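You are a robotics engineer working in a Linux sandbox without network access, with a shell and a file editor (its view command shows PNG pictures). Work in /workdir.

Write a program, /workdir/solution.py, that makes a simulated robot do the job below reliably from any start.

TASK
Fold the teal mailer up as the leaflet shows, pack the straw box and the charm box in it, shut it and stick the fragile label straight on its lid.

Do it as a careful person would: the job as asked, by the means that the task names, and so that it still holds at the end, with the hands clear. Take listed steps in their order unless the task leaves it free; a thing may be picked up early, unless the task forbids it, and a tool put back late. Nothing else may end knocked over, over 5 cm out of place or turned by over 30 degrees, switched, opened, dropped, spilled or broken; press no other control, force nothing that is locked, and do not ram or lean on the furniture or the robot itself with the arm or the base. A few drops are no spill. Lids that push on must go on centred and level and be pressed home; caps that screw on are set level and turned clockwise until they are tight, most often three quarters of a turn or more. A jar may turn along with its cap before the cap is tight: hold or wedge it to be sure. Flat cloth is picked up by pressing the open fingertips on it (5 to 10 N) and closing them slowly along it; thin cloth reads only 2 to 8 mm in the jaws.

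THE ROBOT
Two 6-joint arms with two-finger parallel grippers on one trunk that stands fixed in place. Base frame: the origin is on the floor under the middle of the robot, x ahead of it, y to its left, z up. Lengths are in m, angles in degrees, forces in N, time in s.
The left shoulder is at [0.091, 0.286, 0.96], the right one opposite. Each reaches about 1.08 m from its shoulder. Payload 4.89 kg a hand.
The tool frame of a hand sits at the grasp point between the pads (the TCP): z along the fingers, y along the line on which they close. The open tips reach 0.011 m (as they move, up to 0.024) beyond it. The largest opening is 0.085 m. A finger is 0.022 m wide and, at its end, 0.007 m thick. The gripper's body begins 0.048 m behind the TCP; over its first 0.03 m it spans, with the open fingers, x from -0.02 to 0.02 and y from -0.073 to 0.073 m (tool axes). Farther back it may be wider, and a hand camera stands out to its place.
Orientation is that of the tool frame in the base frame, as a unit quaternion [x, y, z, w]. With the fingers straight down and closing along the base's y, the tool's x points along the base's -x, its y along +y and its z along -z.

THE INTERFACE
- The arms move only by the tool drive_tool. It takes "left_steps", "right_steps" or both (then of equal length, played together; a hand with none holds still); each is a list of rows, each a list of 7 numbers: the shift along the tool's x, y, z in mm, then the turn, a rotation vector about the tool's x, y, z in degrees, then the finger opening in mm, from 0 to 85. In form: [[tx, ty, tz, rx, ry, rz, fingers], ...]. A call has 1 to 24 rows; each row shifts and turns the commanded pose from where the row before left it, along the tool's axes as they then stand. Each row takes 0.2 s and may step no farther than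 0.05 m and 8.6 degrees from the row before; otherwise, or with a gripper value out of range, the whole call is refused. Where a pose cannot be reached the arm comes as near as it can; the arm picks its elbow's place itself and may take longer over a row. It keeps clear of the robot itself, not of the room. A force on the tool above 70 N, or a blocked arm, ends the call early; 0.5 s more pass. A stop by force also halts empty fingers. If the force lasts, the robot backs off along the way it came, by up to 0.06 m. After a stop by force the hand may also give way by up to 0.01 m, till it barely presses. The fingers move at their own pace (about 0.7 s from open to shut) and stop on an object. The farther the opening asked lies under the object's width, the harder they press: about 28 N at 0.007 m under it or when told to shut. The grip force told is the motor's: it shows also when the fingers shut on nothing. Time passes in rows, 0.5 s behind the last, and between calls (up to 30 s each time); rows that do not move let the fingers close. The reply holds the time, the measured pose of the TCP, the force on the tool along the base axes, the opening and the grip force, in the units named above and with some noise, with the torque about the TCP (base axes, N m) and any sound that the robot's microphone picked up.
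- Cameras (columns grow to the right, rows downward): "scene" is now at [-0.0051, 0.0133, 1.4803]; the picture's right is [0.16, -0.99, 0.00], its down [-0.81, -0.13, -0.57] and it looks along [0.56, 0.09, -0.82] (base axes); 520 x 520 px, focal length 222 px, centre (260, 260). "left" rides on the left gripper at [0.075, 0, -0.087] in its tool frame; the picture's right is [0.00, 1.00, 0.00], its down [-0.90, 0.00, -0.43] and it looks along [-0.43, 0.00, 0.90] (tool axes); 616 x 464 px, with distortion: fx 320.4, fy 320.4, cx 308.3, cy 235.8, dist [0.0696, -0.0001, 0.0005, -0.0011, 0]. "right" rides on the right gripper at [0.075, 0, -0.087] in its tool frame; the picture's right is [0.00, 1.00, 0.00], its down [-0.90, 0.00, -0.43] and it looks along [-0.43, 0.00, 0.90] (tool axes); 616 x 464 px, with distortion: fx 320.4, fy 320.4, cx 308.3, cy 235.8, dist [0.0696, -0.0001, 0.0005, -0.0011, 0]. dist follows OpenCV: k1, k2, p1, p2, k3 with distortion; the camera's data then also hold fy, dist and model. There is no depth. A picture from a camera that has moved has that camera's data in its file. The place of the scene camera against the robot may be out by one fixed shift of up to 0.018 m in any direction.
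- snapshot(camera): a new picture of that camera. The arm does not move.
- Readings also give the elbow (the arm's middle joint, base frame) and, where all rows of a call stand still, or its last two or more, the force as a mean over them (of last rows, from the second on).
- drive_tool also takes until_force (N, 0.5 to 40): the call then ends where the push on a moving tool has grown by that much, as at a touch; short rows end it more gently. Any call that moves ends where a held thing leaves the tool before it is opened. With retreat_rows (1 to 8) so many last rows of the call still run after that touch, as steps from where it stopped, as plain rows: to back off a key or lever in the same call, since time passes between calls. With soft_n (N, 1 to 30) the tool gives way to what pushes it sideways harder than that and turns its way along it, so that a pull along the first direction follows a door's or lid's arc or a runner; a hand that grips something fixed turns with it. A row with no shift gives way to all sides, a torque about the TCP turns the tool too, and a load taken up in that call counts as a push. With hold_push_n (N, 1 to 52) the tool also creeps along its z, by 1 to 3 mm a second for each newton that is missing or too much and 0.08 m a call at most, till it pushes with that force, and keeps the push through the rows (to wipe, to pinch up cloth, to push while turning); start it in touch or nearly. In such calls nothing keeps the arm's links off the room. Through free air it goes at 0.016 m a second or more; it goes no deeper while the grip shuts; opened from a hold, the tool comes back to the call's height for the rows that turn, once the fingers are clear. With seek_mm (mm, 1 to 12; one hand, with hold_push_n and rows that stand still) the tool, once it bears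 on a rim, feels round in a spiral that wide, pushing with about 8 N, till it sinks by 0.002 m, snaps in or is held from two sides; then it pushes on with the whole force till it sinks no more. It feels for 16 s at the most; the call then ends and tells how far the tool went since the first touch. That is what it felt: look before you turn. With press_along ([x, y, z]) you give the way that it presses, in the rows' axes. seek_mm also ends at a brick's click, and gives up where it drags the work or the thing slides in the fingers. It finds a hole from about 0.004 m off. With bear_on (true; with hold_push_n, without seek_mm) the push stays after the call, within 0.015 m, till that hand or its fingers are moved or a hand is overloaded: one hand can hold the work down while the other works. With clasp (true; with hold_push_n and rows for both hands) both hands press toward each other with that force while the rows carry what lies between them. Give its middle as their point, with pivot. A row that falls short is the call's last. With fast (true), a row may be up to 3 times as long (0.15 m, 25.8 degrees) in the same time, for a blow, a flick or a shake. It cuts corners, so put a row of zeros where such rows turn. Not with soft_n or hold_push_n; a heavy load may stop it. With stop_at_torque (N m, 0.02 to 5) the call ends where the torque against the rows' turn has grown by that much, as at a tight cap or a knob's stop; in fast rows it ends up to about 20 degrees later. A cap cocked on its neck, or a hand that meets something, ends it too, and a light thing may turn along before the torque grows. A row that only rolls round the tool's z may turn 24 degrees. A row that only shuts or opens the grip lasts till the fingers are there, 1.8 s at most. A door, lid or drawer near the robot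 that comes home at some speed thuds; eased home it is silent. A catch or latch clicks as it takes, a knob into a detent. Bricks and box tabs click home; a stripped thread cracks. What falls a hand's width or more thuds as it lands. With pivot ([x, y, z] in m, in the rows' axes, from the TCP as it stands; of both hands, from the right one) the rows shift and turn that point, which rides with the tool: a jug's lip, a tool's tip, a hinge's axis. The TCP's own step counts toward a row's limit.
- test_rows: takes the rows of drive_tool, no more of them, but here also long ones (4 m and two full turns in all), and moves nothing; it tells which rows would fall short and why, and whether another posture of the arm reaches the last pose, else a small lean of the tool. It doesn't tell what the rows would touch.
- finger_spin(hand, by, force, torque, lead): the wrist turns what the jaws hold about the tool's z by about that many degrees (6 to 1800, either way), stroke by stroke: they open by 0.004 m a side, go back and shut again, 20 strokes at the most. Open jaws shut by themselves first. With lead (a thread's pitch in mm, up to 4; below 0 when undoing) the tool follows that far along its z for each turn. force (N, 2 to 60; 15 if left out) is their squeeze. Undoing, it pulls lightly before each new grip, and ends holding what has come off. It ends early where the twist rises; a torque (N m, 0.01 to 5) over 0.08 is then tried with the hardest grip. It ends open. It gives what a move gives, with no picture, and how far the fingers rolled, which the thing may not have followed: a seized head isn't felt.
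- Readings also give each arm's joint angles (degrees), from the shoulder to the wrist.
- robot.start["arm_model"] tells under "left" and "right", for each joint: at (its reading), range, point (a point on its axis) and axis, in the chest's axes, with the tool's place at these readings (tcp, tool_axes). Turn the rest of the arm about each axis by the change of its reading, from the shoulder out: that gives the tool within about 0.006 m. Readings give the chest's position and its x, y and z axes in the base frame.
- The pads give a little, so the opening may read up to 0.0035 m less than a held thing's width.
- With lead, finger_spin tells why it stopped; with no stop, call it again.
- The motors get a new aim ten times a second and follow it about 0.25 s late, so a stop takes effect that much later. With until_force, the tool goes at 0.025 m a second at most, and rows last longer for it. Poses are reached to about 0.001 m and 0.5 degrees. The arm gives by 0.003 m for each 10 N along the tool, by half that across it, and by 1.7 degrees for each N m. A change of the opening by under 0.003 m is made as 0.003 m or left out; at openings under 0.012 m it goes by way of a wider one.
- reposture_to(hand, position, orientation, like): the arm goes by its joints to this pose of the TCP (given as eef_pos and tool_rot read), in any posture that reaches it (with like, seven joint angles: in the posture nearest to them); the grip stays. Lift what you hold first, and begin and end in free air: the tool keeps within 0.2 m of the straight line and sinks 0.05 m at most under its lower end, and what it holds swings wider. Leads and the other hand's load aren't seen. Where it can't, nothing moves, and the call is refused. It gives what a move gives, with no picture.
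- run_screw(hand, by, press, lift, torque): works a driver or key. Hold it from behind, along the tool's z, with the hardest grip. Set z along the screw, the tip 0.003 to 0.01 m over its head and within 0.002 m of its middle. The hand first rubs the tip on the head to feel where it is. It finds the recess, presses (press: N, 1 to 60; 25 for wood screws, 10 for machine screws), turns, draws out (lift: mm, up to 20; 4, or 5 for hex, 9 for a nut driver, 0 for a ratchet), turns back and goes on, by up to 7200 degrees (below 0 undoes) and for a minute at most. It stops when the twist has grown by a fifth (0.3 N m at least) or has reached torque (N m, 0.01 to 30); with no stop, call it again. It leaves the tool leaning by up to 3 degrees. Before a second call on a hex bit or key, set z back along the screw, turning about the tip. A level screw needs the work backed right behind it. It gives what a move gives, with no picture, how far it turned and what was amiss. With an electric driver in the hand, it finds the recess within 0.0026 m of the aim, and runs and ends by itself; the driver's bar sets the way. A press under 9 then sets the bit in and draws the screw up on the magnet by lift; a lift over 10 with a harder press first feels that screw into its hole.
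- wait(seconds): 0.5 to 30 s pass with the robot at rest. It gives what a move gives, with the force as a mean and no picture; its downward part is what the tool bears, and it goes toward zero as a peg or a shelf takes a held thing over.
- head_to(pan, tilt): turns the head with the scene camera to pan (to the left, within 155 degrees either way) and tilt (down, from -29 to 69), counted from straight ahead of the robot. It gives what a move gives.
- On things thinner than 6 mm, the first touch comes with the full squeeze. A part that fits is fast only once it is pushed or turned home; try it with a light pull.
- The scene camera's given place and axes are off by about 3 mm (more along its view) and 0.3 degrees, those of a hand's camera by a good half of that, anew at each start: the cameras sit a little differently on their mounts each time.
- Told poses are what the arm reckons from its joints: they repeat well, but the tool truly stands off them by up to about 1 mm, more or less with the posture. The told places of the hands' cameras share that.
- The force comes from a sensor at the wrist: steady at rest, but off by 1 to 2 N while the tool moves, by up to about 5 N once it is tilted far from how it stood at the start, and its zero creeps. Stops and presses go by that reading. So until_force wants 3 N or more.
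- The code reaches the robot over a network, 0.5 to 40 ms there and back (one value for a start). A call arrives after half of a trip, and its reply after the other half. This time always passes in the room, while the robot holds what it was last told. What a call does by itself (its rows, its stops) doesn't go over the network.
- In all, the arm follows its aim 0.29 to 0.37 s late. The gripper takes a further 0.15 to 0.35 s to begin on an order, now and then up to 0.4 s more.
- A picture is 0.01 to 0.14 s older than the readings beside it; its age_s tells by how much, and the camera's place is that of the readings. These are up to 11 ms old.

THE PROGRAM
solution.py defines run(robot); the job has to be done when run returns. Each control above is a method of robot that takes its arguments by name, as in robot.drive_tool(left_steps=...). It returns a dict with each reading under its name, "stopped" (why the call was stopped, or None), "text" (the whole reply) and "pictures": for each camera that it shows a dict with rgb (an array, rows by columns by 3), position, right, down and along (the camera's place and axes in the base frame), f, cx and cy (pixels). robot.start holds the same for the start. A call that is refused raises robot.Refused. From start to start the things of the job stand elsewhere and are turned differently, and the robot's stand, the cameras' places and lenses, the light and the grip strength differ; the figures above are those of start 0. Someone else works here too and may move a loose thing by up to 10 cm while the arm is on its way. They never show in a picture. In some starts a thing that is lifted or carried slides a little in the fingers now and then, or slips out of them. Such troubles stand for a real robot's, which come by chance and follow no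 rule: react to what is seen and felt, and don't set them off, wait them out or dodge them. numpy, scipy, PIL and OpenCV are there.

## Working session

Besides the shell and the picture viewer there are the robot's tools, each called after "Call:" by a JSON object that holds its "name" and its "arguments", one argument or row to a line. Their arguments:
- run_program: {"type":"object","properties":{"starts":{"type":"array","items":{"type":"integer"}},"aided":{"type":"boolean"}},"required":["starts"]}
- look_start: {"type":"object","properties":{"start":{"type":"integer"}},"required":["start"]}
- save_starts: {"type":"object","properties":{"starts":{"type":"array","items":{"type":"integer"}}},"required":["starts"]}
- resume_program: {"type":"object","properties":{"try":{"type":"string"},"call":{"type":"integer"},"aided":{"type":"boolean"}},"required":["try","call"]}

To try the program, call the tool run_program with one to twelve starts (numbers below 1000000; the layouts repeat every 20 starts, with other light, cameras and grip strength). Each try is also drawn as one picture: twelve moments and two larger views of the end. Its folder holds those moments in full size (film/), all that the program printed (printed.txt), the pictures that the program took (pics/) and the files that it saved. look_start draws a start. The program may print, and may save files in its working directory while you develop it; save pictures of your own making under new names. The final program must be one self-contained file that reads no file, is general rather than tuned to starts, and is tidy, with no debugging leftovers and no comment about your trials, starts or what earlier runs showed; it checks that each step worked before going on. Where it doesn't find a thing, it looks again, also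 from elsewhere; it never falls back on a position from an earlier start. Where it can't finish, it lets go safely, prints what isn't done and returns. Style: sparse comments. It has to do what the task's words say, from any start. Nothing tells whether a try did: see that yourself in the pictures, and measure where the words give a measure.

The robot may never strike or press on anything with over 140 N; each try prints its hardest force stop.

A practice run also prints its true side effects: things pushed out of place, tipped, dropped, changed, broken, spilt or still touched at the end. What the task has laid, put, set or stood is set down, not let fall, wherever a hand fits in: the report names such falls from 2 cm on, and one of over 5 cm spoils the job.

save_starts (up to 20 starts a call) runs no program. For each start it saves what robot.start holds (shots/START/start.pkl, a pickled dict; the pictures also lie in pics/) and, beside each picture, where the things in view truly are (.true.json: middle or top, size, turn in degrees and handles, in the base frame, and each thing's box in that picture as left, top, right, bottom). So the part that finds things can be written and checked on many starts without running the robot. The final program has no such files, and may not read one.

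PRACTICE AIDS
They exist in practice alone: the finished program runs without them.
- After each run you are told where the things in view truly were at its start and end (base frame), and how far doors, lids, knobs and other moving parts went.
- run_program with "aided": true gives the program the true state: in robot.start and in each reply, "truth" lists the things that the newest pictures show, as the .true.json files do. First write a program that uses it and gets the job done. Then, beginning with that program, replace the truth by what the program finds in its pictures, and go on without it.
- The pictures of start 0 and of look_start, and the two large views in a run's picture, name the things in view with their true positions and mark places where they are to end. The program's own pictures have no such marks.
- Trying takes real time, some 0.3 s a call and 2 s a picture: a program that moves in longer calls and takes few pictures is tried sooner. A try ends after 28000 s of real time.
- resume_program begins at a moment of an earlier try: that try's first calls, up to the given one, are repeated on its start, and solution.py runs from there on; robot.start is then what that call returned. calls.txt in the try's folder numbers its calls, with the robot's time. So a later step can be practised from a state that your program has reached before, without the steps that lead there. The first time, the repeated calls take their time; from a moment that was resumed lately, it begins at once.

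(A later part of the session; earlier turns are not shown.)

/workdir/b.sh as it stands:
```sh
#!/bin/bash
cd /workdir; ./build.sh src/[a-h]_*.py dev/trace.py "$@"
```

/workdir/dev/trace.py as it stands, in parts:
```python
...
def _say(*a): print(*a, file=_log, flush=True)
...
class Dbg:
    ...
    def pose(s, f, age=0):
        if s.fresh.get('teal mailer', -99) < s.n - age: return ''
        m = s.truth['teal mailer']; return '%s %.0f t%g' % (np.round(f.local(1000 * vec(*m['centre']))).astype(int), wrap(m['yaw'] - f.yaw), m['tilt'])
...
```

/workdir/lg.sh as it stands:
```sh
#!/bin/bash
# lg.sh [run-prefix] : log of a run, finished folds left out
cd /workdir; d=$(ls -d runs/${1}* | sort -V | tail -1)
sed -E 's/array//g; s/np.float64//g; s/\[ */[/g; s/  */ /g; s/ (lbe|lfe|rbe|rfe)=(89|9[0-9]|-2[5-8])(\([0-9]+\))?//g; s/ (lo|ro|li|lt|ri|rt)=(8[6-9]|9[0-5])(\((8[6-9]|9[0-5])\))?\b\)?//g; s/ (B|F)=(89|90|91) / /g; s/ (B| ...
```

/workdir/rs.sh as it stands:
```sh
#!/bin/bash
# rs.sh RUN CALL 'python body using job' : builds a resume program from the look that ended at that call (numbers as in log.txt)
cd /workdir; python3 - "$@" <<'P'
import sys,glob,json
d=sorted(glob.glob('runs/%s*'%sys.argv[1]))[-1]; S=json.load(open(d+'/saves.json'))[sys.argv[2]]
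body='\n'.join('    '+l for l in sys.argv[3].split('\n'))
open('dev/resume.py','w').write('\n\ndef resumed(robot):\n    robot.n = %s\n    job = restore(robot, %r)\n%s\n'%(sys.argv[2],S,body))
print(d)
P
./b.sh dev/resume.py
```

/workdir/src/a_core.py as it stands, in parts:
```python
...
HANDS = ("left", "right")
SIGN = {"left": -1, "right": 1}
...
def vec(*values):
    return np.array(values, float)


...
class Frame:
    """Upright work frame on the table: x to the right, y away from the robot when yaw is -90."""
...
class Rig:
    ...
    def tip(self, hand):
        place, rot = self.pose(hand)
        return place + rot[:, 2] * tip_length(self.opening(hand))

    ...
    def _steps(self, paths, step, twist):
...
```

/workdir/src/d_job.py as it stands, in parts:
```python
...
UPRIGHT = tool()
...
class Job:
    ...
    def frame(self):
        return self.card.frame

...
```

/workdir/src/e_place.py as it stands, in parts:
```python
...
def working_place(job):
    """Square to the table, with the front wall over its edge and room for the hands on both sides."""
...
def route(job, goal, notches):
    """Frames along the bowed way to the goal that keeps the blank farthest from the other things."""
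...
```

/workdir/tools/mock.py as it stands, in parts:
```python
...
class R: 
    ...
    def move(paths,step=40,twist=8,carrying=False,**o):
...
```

```bash
cd /workdir && grep -E "TRIAL|Error" $(ls -d runs/* | sort -V | tail -1)/log.txt
```

```text
TRIAL -1 15 2.7 0 fz 0.6 tip 3.1 card 3.1 f 15 -0.1 | tip 7.8 card 7.6 f 14 0.8 | tip 12.1 card 11.8 f 14 0.9
TRIAL -2.5 15 2.7 0 fz 5.3 tip 1.6 card 4.3 f 14 0.3 | tip 6.2 card 8.7 f 14 0.7 | tip 10.6 card 13.1 f 14 1.4
TRIAL -1 22 2.7 0 fz 0.5 tip 2.8 card 5.1 f 21 0.5 | tip 7.2 card 9.4 f 20 1.5 | tip 11.9 card 13.6 f 20 2.0
TRIAL -2.5 22 2.7 0 fz 4.2 tip 1.6 card 3.5 f 19 0.2 | tip 6.2 card 8.0 f 18 0.8 | tip 10.3 card 12.2 f 18 1.3
TRIAL -1 15 4 0 fz 0.2 tip 3.8 card 6.4 f 14 -0.1 | tip 8.4 card 10.6 f 14 0.6 | tip 12.1 card 14.2 f 14 1.2
TRIAL -1 15 1 0 fz 0.7 tip 3.1 card 5.1 f 15 0.4 | tip 7.9 card 9.5 f 12 0.3 | tip 11.5 card 13.1 f 14 1.2
TRIAL -1 15 2.7 -4 fz 1.3 tip 3.8 card 5.2 f 13 0.0 | tip 8.6 card 9.9 f 13 0.9 | tip 12.6 card 13.7 f 13 1.0
TRIAL -1 15 2.7 3 fz 2.4 tip 3.6 card 5.2 f 14 0.5 | tip 8.4 card 9.9 f 14 0.6 | tip 12.1 card 13.4 f 15 1.5
TRIAL -1 10 2.7 0 fz 2.4 tip 2.6 card 4.9 f 12 -0.3 | tip 7.8 card 9.8 f 11 0.1 | tip 11.6 card 13.3 f 11 -0.1
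TRIAL -1 15 2.7 0 fz 1.5 tip 2.6 card 5.0 f 13 0.3 | tip 7.8 card 10.0 f 13 0.5 | tip 11.9 card 13.9 f 12 1.0
```

```bash
cd /workdir && for r in 071_start20 071_start31 074_start38 074_start27 074_start23; do ./lg.sh $r | grep -E "LOOK (peek|pack_b|shut|label)" | cut -c1-120; done; grep -E "LOOK" runs/07[14]_start*/log.txt | grep -oE "err \[[^]]*\]( -?[0-9]+ t[0-9.]+)?" | sed -E 's/\[ */[/; s/  */ /g' | awk '{gsub(/[][]/,""); if ($2>2||$2<-2||$3>2||$3<-2||$5>1||$5<-1) print}' | sort | uniq -c
```

```text
#230 LOOK peek:1283 moved [-0.8 0.5] -0.7 err [1 -2 1] 1 t0 sup ['257/266', '37/37', '64/69'] 0.7s | F=90(92)(87)
#238 LOOK peek:1283 moved [-0. 2.2] 0.2 err [1 -2 1] 1 t0 sup ['254/266', '37/37', '65/68'] 0.7s | F=90(92)(87)
#251 LOOK peek:1283 moved [0.1 -0.1] 0.0 err [1 -2 1] 1 t0 sup ['255/266', '37/37', '64/67'] 0.7s | F=90(92)(87)
#255 LOOK pack_boxes:1420 moved [1.3 -1.4] 0.5 err [0 -1 1] sup ['288/295', '59/70', '70/76'] 0.7s | F=90(92)(87)
#300 LOOK shut_lid:1434 moved [-0.5 -0.6] -0.5 err [0 -1 1] sup ['285/294', '46/59', '44/58'] 0.6s | F=90(92)(87) lw=95(
#325 LOOK label_lid:1446 moved [3.7 -0.5] 0.5 err sup ['260/274', '49/62', '54/59'] 0.6s | F=90(92)(87) lw=95(98) L=91 r
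#220 LOOK peek:1283 moved [-1.9 0.4] 0.2 err [3 -1 1] sup ['223/232', '38/39', '66/69'] 0.6s |
#228 LOOK peek:1283 moved [-0.1 8.7] 0.0 err [3 -1 1] sup ['224/231', '36/38', '60/64'] 0.6s |
#236 LOOK peek:1283 moved [0.1 0.6] 0.0 err [3 -1 1] sup ['223/232', '37/39', '60/65'] 0.6s |
#249 LOOK peek:1283 moved [-0.1 -0.1] 0.1 err [3 -1 1] sup ['223/232', '37/38', '58/63'] 0.8s |
#253 LOOK pack_boxes:1420 moved [1.6 -1.3] -0.3 err [1 0 1] sup ['267/276', '54/74', '56/75'] 0.7s |
#298 LOOK shut_lid:1434 moved [-0.3 -0.8] 0.3 err [2 1 1] sup ['243/249', '48/62', '43/60'] 0.9s | lw=96(98) L=91 rw=95(
#323 LOOK label_lid:1446 moved [0.8 1.1] -0.5 err sup ['269/277', '43/56', '45/62'] 0.6s | lw=96 L=91 rw=95(98) T=89
#215 LOOK peek:1282 moved [-0.7 0.1] -0.0 err [1 0 1] sup ['237/241', '38/38', '54/67'] 0.5s | F=90(86)(94)
#223 LOOK peek:1282 moved [-0. 1.6] -0.2 err [1 -1 1] -1 t0 sup ['229/235', '38/38', '55/67'] 0.6s | F=90(86)(94)
#236 LOOK peek:1282 moved [-0. 0.] 0.0 err [1 -1 1] -1 t0 sup ['227/233', '38/38', '54/66'] 0.6s | F=90(86)(94)
#240 LOOK pack_boxes:1419 moved [1.2 -1. ] -0.0 err [0 0 1] -1 t0 sup ['271/279', '59/75', '56/74'] 0.7s | F=90(86)(94)
#285 LOOK shut_lid:1433 moved [0.5 -1.9] 0.2 err [0 1 1] sup ['258/270', '46/61', '45/60'] 0.7s | lw=96(98) L=91(86)(93)
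#310 LOOK label_lid:1445 moved [0.4 0.7] -0.0 err sup ['255/270', '48/57', '43/57'] 0.7s | lw=96(98) L=91(86)(93) rw=96(
#217 LOOK peek:1282 moved [-1.2 0. ] 0.6 err [1 -1 1] -1 t0 sup ['222/233', '39/39', '53/66'] 0.6s | F=90(86)(94)
#225 LOOK peek:1282 moved [0.1 1.1] 0.1 err [1 -1 1] sup ['222/232', '38/38', '52/65'] 0.5s | F=90(86)(94)
#238 LOOK peek:1282 moved [-0.1 -0.4] 0.0 err [1 -1 1] sup ['223/233', '39/39', '52/65'] 0.6s | F=90(86)(94)
#242 LOOK pack_boxes:1419 moved [0.9 -1.5] -0.3 err [1 1 1] sup ['270/277', '55/74', '54/71'] 0.6s | F=90(86)(94)
#287 LOOK shut_lid:1433 moved [0.5 -1.5] 0.5 err [0 2 1] sup ['264/270', '46/60', '42/57'] 0.8s | lw=97(98) L=91(86)(93)
#312 LOOK label_lid:1445 moved [0.3 0.4] -0.0 err sup ['266/270', '42/57', '46/60'] 0.7s | lw=97(98) L=91(86)(93) rw=93(
#213 LOOK peek:1282 moved [-1. 0.4] -0.1 err [1 -1 1] sup ['219/230', '37/37', '64/70'] 0.6s | F=90(87)(93)(86)(94)
#221 LOOK peek:1282 moved [0.2 2. ] 0.1 err [1 -1 1] sup ['216/230', '39/39', '65/70'] 0.5s | F=90(87)(93)(86)(94)
#234 LOOK peek:1282 moved [0. 0.1] -0.0 err [1 -1 1] sup ['216/230', '38/38', '66/69'] 0.5s | F=90(87)(93)(86)(94)
#238 LOOK pack_boxes:1419 moved [1. -1.4] 0.0 err [0 0 1] sup ['262/275', '57/75', '66/77'] 0.6s | F=90(87)(93)(86)(94)
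#283 LOOK shut_lid:1433 moved [0.5 -0.5] 0.4 err [0 1 1] sup ['267/274', '43/57', '49/57'] 0.7s | lw=97(99) L=90(86)(93)
#308 LOOK label_lid:1445 moved [-0.2 0.5] -0.1 err sup ['239/249', '43/57', '48/60'] 0.8s | lw=97(99) L=91(86)(93) rw=96
      7 err 3 -1 1 -0 t0
      1 err 3 0 2 -0 t0
      1 err 4 -1 2 -0 t0
```

```bash
cd /workdir && cat > /tmp/body.py <<'P'
rep = robot.snapshot(camera="left"); _say("KEYS", sorted(rep), repr(rep["text"][:300]))
rig = job.rig
way = 1
notch = {hand: SIGN[hand] * vec(177, way * 80.5, 0) for hand in HANDS}
for hand in HANDS: rig.aim[hand] = job.frame.pose(notch[hand] - 1.5 * Z, UPRIGHT)
goal = working_place(job)
slack = goal.origin - job.frame.origin
frames = route(job, Frame(goal.origin + np.clip(slack, -6, 6), goal.yaw), np.array(list(notch.values())))
paths = {hand: [f.pose(notch[hand] - 1.5 * Z, UPRIGHT) for f in frames] for hand in HANDS}
steps = rig._steps(paths, 15, 8)
_say("rows", len(steps["left"]))
for k in range(1, len(steps["left"])):
    job.rig.move({h: steps[h][k] for h in HANDS})
    _say("J", np.round(rig.reply["right_joint angles"]), np.round(rig.tip("right")), np.round(rig.reply["right_moment"], 2))
P
./rs.sh 074_start33 9 "$(cat /tmp/body.py)"
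```

```text
runs/074_start33
```

Call:
{"name": "resume_program", "arguments": {
  "try": "074_start33",
  "call": 13,
  "aided": true
}}

```text
start 33: the program ran to its end; ended at 39 s after 27 calls; force stops 0; side effects: order box left front ear is still touched; order box right back ear is still touched; picture: runs/076_start33/film.png
truly, at the start (base frame, m): teal mailer middle [0.644, -0.022, 0.741], turned -159.0 degrees; straw box middle [0.623, 0.331, 0.749], turned -102.0 degrees; teal mailer inside top [0.646, -0.026, 0.743], turned -159.0 degrees; charm box middle [0.733, 0.28, 0.75], turned -75.0 degrees; fragile label middle [0.693, -0.417, 0.815], turned -81.0 degrees; teal mailer right back ear middle [0.552, -0.161, 0.741], turned to 0.0 degrees (shut 90.0, open 0.0); teal mailer right lid wing middle [0.6, -0.25, 0.741], turned to 0.0 degrees (shut 90.0, open 0.0); teal mailer right inner wall middle [0.446, -0.097, 0.741], turned to -0.0 degrees (shut 90.0, open 0.0); teal mailer right wall top middle [0.479, -0.085, 0.741], turned to -0.0 degrees (shut 90.0, open 0.0); teal mailer right outer wall middle [0.512, -0.072, 0.741], turned to -0.0 degrees (shut 90.0, open 0.0); teal mailer lid middle [0.713, -0.206, 0.741], turned to 0.0 degrees (shut 90.0, open 0.0); teal mailer back wall middle [0.679, -0.115, 0.741], turned to -0.0 degrees (shut 90.0, open 0.0); teal mailer front wall middle [0.61, 0.07, 0.741], turned to 0.0 degrees (shut 90.0, open 0.0); teal mailer left front ear middle [0.736, 0.117, 0.741], turned to -0.0 degrees (shut 90.0, open 0.0); label feeder middle [0.73, -0.411, 0.777], turned -81.0 degrees; teal mailer tuck flap middle [0.746, -0.294, 0.741], turned to -0.0 degrees (shut 90.0, open 0.0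)
truly, at the end (base frame, m): teal mailer middle [0.575, -0.042, 0.742], turned -92.0 degrees; teal mailer inside top [0.579, -0.043, 0.743], turned -92.0 degrees; charm box middle [0.733, 0.28, 0.75], turned -75.0 degrees; fragile label middle [0.693, -0.417, 0.815], turned -81.0 degrees; teal mailer left front ear middle [0.483, 0.097, 0.742], turned to 0.0 degrees (shut 90.0, open 0.0); teal mailer right back ear middle [0.667, -0.181, 0.742], turned to 0.0 degrees (shut 90.0, open 0.0); teal mailer right wall top middle [0.568, -0.219, 0.742], turned to -0.0 degrees (shut 90.0, open 0.0); teal mailer right outer wall middle [0.569, -0.183, 0.742], turned to 0.0 degrees (shut 90.0, open 0.0); teal mailer right inner wall middle [0.566, -0.254, 0.742], turned to -0.0 degrees (shut 90.0, open 0.0); teal mailer left wall top middle [0.583, 0.134, 0.742], turned to -0.0 degrees (shut 90.0, open 0.0); teal mailer left outer wall middle [0.581, 0.099, 0.742], turned to 0.0 degrees (shut 90.0, open 0.0); teal mailer left inner wall middle [0.584, 0.17, 0.742], turned to -0.0 degrees (shut 90.0, open 0.0); teal mailer right lid wing middle [0.768, -0.172, 0.742], turned to 0.0 degrees (shut 90.0, open 0.0); teal mailer front wall middle [0.476, -0.038, 0.741], turned to -0.0 degrees (shut 90.0, open 0.0); teal mailer back wall middle [0.674, -0.047, 0.741], turned to 0.0 degrees (shut 90.0, open 0.0); teal mailer right front ear middle [0.472, -0.173, 0.742], turned to 0.0 degrees (shut 90.0, open 0.0)
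truly, parts that move: teal mailer right back ear turns from 90 (shut) to 0 (open) degrees: 0 at the start, 0 to 0.1 on the way, 0 at the end; teal mailer right lid wing turns from 90 (shut) to 0 (open) degrees: 0 at the start, 0 to 0 on the way, 0 at the end; teal mailer right inner wall turns from 90 (shut) to 0 (open) degrees: -0 at the start, -0 to -0 on the way, -0 at the end; teal mailer right wall top turns from 90 (shut) to 0 (open) degrees: -0 at the start, -0 to -0 on the way, -0 at the end; teal mailer right outer wall turns from 90 (shut) to 0 (open) degrees: -0 at the start, -0 to -0 on the way, 0 at the end; teal mailer lid turns from 90 (shut) to 0 (open) degrees: 0 at the start, 0 to 0 on the way, 0 at the end; teal mailer back wall turns from 90 (shut) to 0 (open) degrees: -0 at the start, -0 to -0 on the way, 0 at the end; teal mailer front wall turns from 90 (shut) to 0 (open) degrees: 0 at the start, 0 to 0 on the way, -0 at the end
```

```bash
cd /workdir && ./lg.sh 076 | cut -c1-700 | sed -n '1,2p;17,34p'
```

```text
KEYS ['pictures', 'stopped', 'taken', 'text', 'truth'] 'taken'
rows 27
#18 resumed:1564 | l[-117 -146 0][-2 3 6] w0 r[175 111 0][1 -1 2] w0 | [28 -14 2] 14 t0 
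J [11. 27. 0. 121. 148. 90. 63.] [523. -190. 739.] [-0.1 -0. -0. ]
#19 resumed:1564 | l[-106 -155 0][-4 2 6] w0 r[172 116 0][2 -2 4] w0 | [31 -16 2] 17 t0 
J [11. 27. 0. 121. 148. 90. 59.] [527. -194. 739.] [-0.2 0. -0. ]
#20 resumed:1564 | l[-95 -164 0][-3 2 6] w0 r[170 121 0][1 -2 4] w0 | [36 -18 2] 20 t0 
J [10. 27. 0. 120. 147. 90. 56.] [532. -198. 740.] [-0.1 0. -0. ]
#21 resumed:1564 | l[-84 -172 0][-3 2 5] w0 r[166 126 0][2 -1 3] w0 | [39 -18 2] 23 t0 
J [10. 28. 0. 120. 147. 90. 53.] [537. -201. 739.] [-0.1 0. 0. ]
#22 resumed:1564 | l[-73 -179 0][-4 2 6] w0 r[162 130 0][2 -1 3] w0 | [42 -19 2] 26 t0 
J [10. 28. 0. 119. 147. 90. 49.] [542. -203. 739.] [-0.1 -0.1 0. ]
#23 resumed:1564 | l[-62 -185 0][-4 2 6] w0 r[158 135 0][2 -2 3] w0 | [46 -21 2] 29 t0 
J [9. 28. 0. 118. 146. 90. 46.] [548. -206. 740.] [-0.1 -0. 0. ]
#24 resumed:1564 | l[-50 -192 0][-3 1 6] w0 r[153 140 0][2 -2 4] w0 | [49 -21 2] 31 t0 
J [9. 29. 0. 118. 147. 90. 43.] [554. -209. 740.] [-0.1 0.1 0. ]
#25 resumed:1564 | l[-39 -196 0][-3 2 6] w0 r[148 145 0][2 -2 4] w0 | [51 -21 2] 34 t0 
J [8. 29. 0. 117. 146. 90. 40.] [561. -212. 739.] [-0.1 -0. 0. ]
#26 resumed:1564 | l[-27 -201 0][-3 1 6] w0 r[142 149 0][2 -1 3] w0 | [54 -22 1] 37 t0 
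J [8. 30. 0. 116. 145. 90. 37.] [568. -214. 739.] [-0.1 -0. 0. ]
```

```bash
cd /workdir && wc -l src/*.py dev/*.py && cat b.sh build.sh sm.sh lg.sh rs.sh && cat src/a_core.py src/b_card.py
```

```text
   161 src/a_core.py
    64 src/b_card.py
   331 src/c_sight.py
   155 src/d_job.py
   132 src/e_place.py
   344 src/f_fold.py
   167 src/g_pack.py
   107 src/h_main.py
    60 dev/chk.py
    38 dev/dbg.py
    23 dev/e1.py
    19 dev/e2.py
    22 dev/e3.py
    16 dev/e4.py
    64 dev/job.py
    62 dev/lib0.py
    31 dev/lib1.py
     4 dev/main.py
    13 dev/main020.py
    19 dev/resume.py
   314 dev/steps.py
    63 dev/steps020.py
    30 dev/t1.py
    20 dev/t2.py
    52 dev/t3.py
    18 dev/t4.py
    85 dev/trace.py
  2414 total
#!/bin/bash
cd /workdir; ./build.sh src/[a-h]_*.py dev/trace.py "$@"
#!/bin/bash
cd /workdir; cat "$@" > solution.py; mkdir -p /tmp/imp; cd /tmp/imp; python3 -c "
import runpy,dis,builtins,types
g=runpy.run_path('/workdir/solution.py')
def walk(c):
    for i in dis.get_instructions(c):
        if i.opname=='LOAD_GLOBAL' and i.argval not in g and not hasattr(builtins,i.argval): print('UNDEFINED',i.argval,'in',c.co_name)
    for k in c.co_consts:
        if isinstance(k,types.CodeType): walk(k)
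walk(compile(open('/workdir/solution.py').read(),'s','exec'))"
#!/bin/bash
# sm.sh RUN : one summary per start of a run
cd /workdir; for d in $(ls -d runs/${1}_* | sort -V); do echo "== $d $(cat $d/printed.txt | head -3)"; ./lg.sh ${d#runs/} | grep -E "TROUBLE|>>|STOPPED" | grep -vE "carry.*STOPPED|click, click|changed by" | cut -c1-170; python3 - $d <<'Q'
import sys,re,collections
L=open(sys.argv[1]+'/log.txt').read().split('\n')
looks=[l for l in L if ' LOOK ' in l]
f=0
for l in L:
    for m in re.finditer(r'\]\[ *(-?\d+) +(-?\d+) +(-?\d+)\]',l):
        v=sum(int(x)**2 for x in m.groups())**.5
        if v>f: f,w=v,l.split()[1]
print('   looks',len(looks),'seats',sum('seat_side' in l for l in L),'max force %.0f'%f,w,'last',L[-3][:40] if len(L)>3 else '')
Q
done
#!/bin/bash
# lg.sh [run-prefix] : log of a run, finished folds left out
cd /workdir; d=$(ls -d runs/${1}* | sort -V | tail -1)
sed -E 's/array//g; s/np.float64//g; s/\[ */[/g; s/  */ /g; s/ (lbe|lfe|rbe|rfe)=(89|9[0-9]|-2[5-8])(\([0-9]+\))?//g; s/ (lo|ro|li|lt|ri|rt)=(8[6-9]|9[0-5])(\((8[6-9]|9[0-5])\))?\b\)?//g; s/ (B|F)=(89|90|91) / /g; s/ (B|F)=(89|90|91)( |$)/\3/g; s/ -?0 t0//' $d/log.txt | cut -c1-220
#!/bin/bash
# rs.sh RUN CALL 'python body using job' : builds a resume program from the look that ended at that call (numbers as in log.txt)
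cd /workdir; python3 - "$@" <<'P'
import sys,glob,json
d=sorted(glob.glob('runs/%s*'%sys.argv[1]))[-1]; S=json.load(open(d+'/saves.json'))[sys.argv[2]]
body='\n'.join('    '+l for l in sys.argv[3].split('\n'))
open('dev/resume.py','w').write('\n\ndef resumed(robot):\n    robot.n = %s\n    job = restore(robot, %r)\n%s\n'%(sys.argv[2],S,body))
print(d)
P
./b.sh dev/resume.py
"""Folds the teal mailer, packs both boxes, shuts it and labels it. Lengths are in mm, angles in degrees."""
import re

import cv2
import numpy as np
from scipy import ndimage
from scipy.optimize import least_squares
from scipy.spatial.transform import Rotation

HANDS = ("left", "right")
SIGN = {"left": -1, "right": 1}
OTHER = {"left": "right", "right": "left"}
X, Y, Z = np.eye(3)


class Failed(Exception):
    pass


def vec(*values):
    return np.array(values, float)


def unit(v):
    return np.asarray(v, float) / np.linalg.norm(v)


def sin(angle):
    return np.sin(np.radians(angle))


def cos(angle):
    return np.cos(np.radians(angle))


def wrap(angle, period=360):
    return (angle + period / 2) % period - period / 2


def turn(axis, angle):
    return Rotation.from_rotvec(unit(axis) * angle, degrees=True).as_matrix()


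def tool(right=0, front=0, roll=0):
    """Tool axes in a work frame: fingers down, camera in front, then rolled, and leaning right and to the front."""
    upright = np.column_stack([-Y, -X, -Z])
    lean = Rotation.from_rotvec([front, right, 0], degrees=True).as_matrix()
    return lean @ turn(Z, roll) @ upright


def tip_length(opening):
    """How far the fingertips reach beyond the TCP."""
    return np.sqrt(57.5 ** 2 - (opening / 2 - 5.7) ** 2) - 33


class Frame:
    """Upright work frame on the table: x to the right, y away from the robot when yaw is -90."""

    def __init__(self, origin, yaw):
        self.origin = np.array(origin, float)
        self.yaw = float(yaw)
        self.axes = turn(Z, yaw)

    def world(self, point):
        return self.origin + np.asarray(point, float) @ self.axes.T

    def local(self, point):
        return (np.asarray(point, float) - self.origin) @ self.axes

    def pose(self, point, axes, opening=0, contact=(0, 0, 0)):
        """Hand pose that puts `contact` (tool axes, from between the fingertips) on `point`."""
        rot = self.axes @ axes
        return self.world(point) - rot @ (vec(*contact) + tip_length(opening) * Z), rot, opening


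class Rig:
    """Keeps the commanded poses and turns waypoints into rows."""

    def __init__(self, robot):
        self.robot = robot
        self.reply = robot.start
        self.short = False
        self.clicks = 0
        self.aim = {h: (*self.pose(h), min(85.0, self.opening(h))) for h in HANDS}

    def pose(self, hand):
        return 1000 * vec(*self.reply[hand + "_eef_pos"]), Rotation.from_quat(self.reply[hand + "_tool_rot"]).as_matrix()

    def opening(self, hand):
        return 1000 * self.reply[hand + "_gripper_width"]

    def force(self, hand):
        return vec(*self.reply[hand + "_ft_force"])

    def tip(self, hand):
        place, rot = self.pose(hand)
        return place + rot[:, 2] * tip_length(self.opening(hand))

    def _note(self, reply):
        self.reply = reply
        self.clicks += sum(line.count("click") for line in reply["text"].splitlines() if line.startswith("heard"))

    def wait(self, seconds=0.5):
        self._note(self.robot.wait(seconds=seconds))

    def picture(self, camera):
        return self.robot.snapshot(camera=camera)["pictures"][camera]

    def _steps(self, paths, step, twist):
        steps = {h: [self.aim[h]] for h in paths}
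        for legs in zip(*paths.values()):
            spans, count = {}, 1
            for hand, (place, rot, opening) in zip(paths, legs):
                start, start_rot, _ = steps[hand][-1]
                swing = Rotation.from_matrix(start_rot.T @ rot).as_rotvec()
                spans[hand] = start, start_rot, place - start, swing, opening
                count = max(count, np.linalg.norm(place - start) / step, np.degrees(np.linalg.norm(swing)) / twist)
            count = int(np.ceil(count - 1e-6))
            for hand, (start, start_rot, shift, swing, opening) in spans.items():
                for part in np.arange(1, count + 1) / count:
                    rot = start_rot @ Rotation.from_rotvec(swing * part).as_matrix()
                    steps[hand].append((start + shift * part, rot, opening))
        return steps

    @staticmethod
    def _rows(steps):
        return [[*map(float, ra.T @ (pb - pa)), *map(float, Rotation.from_matrix(ra.T @ rb).as_rotvec(degrees=True)),
                 float(opening)] for (pa, ra, _), (pb, rb, opening) in zip(steps, steps[1:])]

    def move(self, paths, step=40, twist=8, carrying=False, **options):
        """Drives each hand through its pose or list of poses; tells whether the way was gone to its end."""
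        paths = {h: p if isinstance(p, list) else [p] for h, p in paths.items()}
        steps = self._steps(paths, step, twist)
        count = len(next(iter(steps.values()))) - 1
        for first in range(0, count, 24):
            part = {h: s[first:first + 25] for h, s in steps.items()}
            self._note(self.robot.drive_tool(**{h + "_steps": self._rows(s) for h, s in part.items()}, **options))
            self.aim.update({h: s[-1] for h, s in part.items()})
            stopped, meant = self.reply["stopped"], dict(self.aim)
            short = [h for h in paths if h + " hand out of reach" in self.reply["text"]]
            self.settle(*(HANDS if stopped else paths if "hold_push_n" in options else short))
            self.short = bool(short)
            if stopped and "held thing left" in stopped and not carrying and not short:
                # card that gives way between the jaws reads like a lost load
                done = min(count, first + int(re.search(r"row (\d+)", stopped).group(1)))
                rest = {h: steps[h][done:] if h in steps else [meant[h]] * (count + 1 - done) for h in HANDS}
                return self.move(rest, step, twist, **options)
            if stopped or short:
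                return False
        return True

    def settle(self, *hands):
        for hand in hands:
            self.aim[hand] = (*self.pose(hand), self.aim[hand][2])

    def shifted(self, hand, shift, opening=None):
        place, rot, now = self.aim[hand]
        return place + shift, rot, now if opening is None else opening

    def grip(self, hand, opening):
        self.move({hand: self.shifted(hand, 0 * Z, opening)})
CARD = 3.0
FINGER = np.array([(x, y * half, -back) for back, half in [(0, 3.8), *((b, 7.5) for b in range(2, 40))]
                   for x in (-11, 11) for y in (-1, 1)])


def mirrored(outline):
    return [*outline, *((-x, y) for x, y in reversed(outline))]


def blank():
    """Panels of the flat mailer: parent, a point on the crease, the way the panel lies from it, and its outline."""
    panels = {"floor": (None, (0, 0), Y, mirrored([(108.3, -66.5), (108.3, 66.5)])),
              "front": ("floor", (0, -66.5), -Y, mirrored([(11, -131.5), (104.8, -131.5), (104.8, -66.5)])),
              "back": ("floor", (0, 66.5), Y, mirrored([(104.8, 66.5), (104.8, 131.5)])),
              "lid": ("back", (0, 131.5), Y, mirrored([(97.3, 131.5), (97.3, 261.2)])),
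              "tuck": ("lid", (0, 261.2), Y, mirrored([(93, 261.2), (93, 300), (87, 314), (73, 320)]))}
    for side in HANDS:
        g = SIGN[side]
        flaps = {"outer": ("floor", 108.3, [(108.3, -68), (173.3, -68), (173.3, 68), (108.3, 68)]),
                 "top": (side + " outer", 173.3, [(173.3, -68), (180, -68), (180, 68), (173.3, 68)]),
                 "inner": (side + " top", 180, [(180, -63), (243.5, -61), (243.5, 61), (180, 63)]),
                 "wing": ("lid", 97.3, [(97.3, 133), (112, 137), (126, 147), (141, 164), (154, 187), (154, 235),
                                        (97.3, 255.5)])}
        for wall, end in (("front", -1), ("back", 1)):
            ear = [(104.8, 69), (168, 69), (168, 113), (143, 127), (104.8, 130)]
            flaps[wall + " ear"] = (wall, 104.8, [(x, end * y) for x, y in ear])
        for name, (parent, crease, outline) in flaps.items():
            panels[side + " " + name] = (parent, (g * crease, 0), g * X, [(g * x, y) for x, y in outline])
    return panels


PANELS = blank()


def spread(angles):
    """For each panel, the turn and shift that take its flat points (z from mid-card) into the mailer's frame."""
    placed = {None: (np.eye(3), CARD / 2 * Z)}
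    for name, (parent, crease, out, _) in PANELS.items():
        rot, shift = placed[parent]
        fold, pivot = turn(np.cross(out, Z), angles.get(name, 0)), vec(*crease, 0)
        placed[name] = rot @ fold, shift + rot @ (pivot - fold @ pivot)
    return placed


class Crease:
    """A fold line and the panel beyond it, which lies along `out` when flat and folds toward `up`."""

    def __init__(self, base, out, reach, half, up=Z):
        self.base, self.out, self.up, self.reach, self.half = vec(*base), out, up, reach, half
        self.along = np.cross(up, out)
        self.along *= np.sign(self.along @ (1, 1, 9))

    def axes(self, angle):
        return np.array([self.out * cos(angle) + self.up * sin(angle), self.along,
                         self.up * cos(angle) - self.out * sin(angle)])

    def behind(self, angle, radius, offset, axes, gap=0):
        """Where the shut fingertips stand when they touch the panel's outer face at that fold angle."""
        panel = self.axes(angle)
        points = FINGER @ axes.T @ panel.T + (radius, offset, 0)
        under = (points[:, 0] <= self.reach) & (np.abs(points[:, 1]) <= self.half)
        height = points[under, 2].max() if under.any() else 0
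        return self.base + vec(radius, offset, -CARD / 2 - gap - height) @ panel
```

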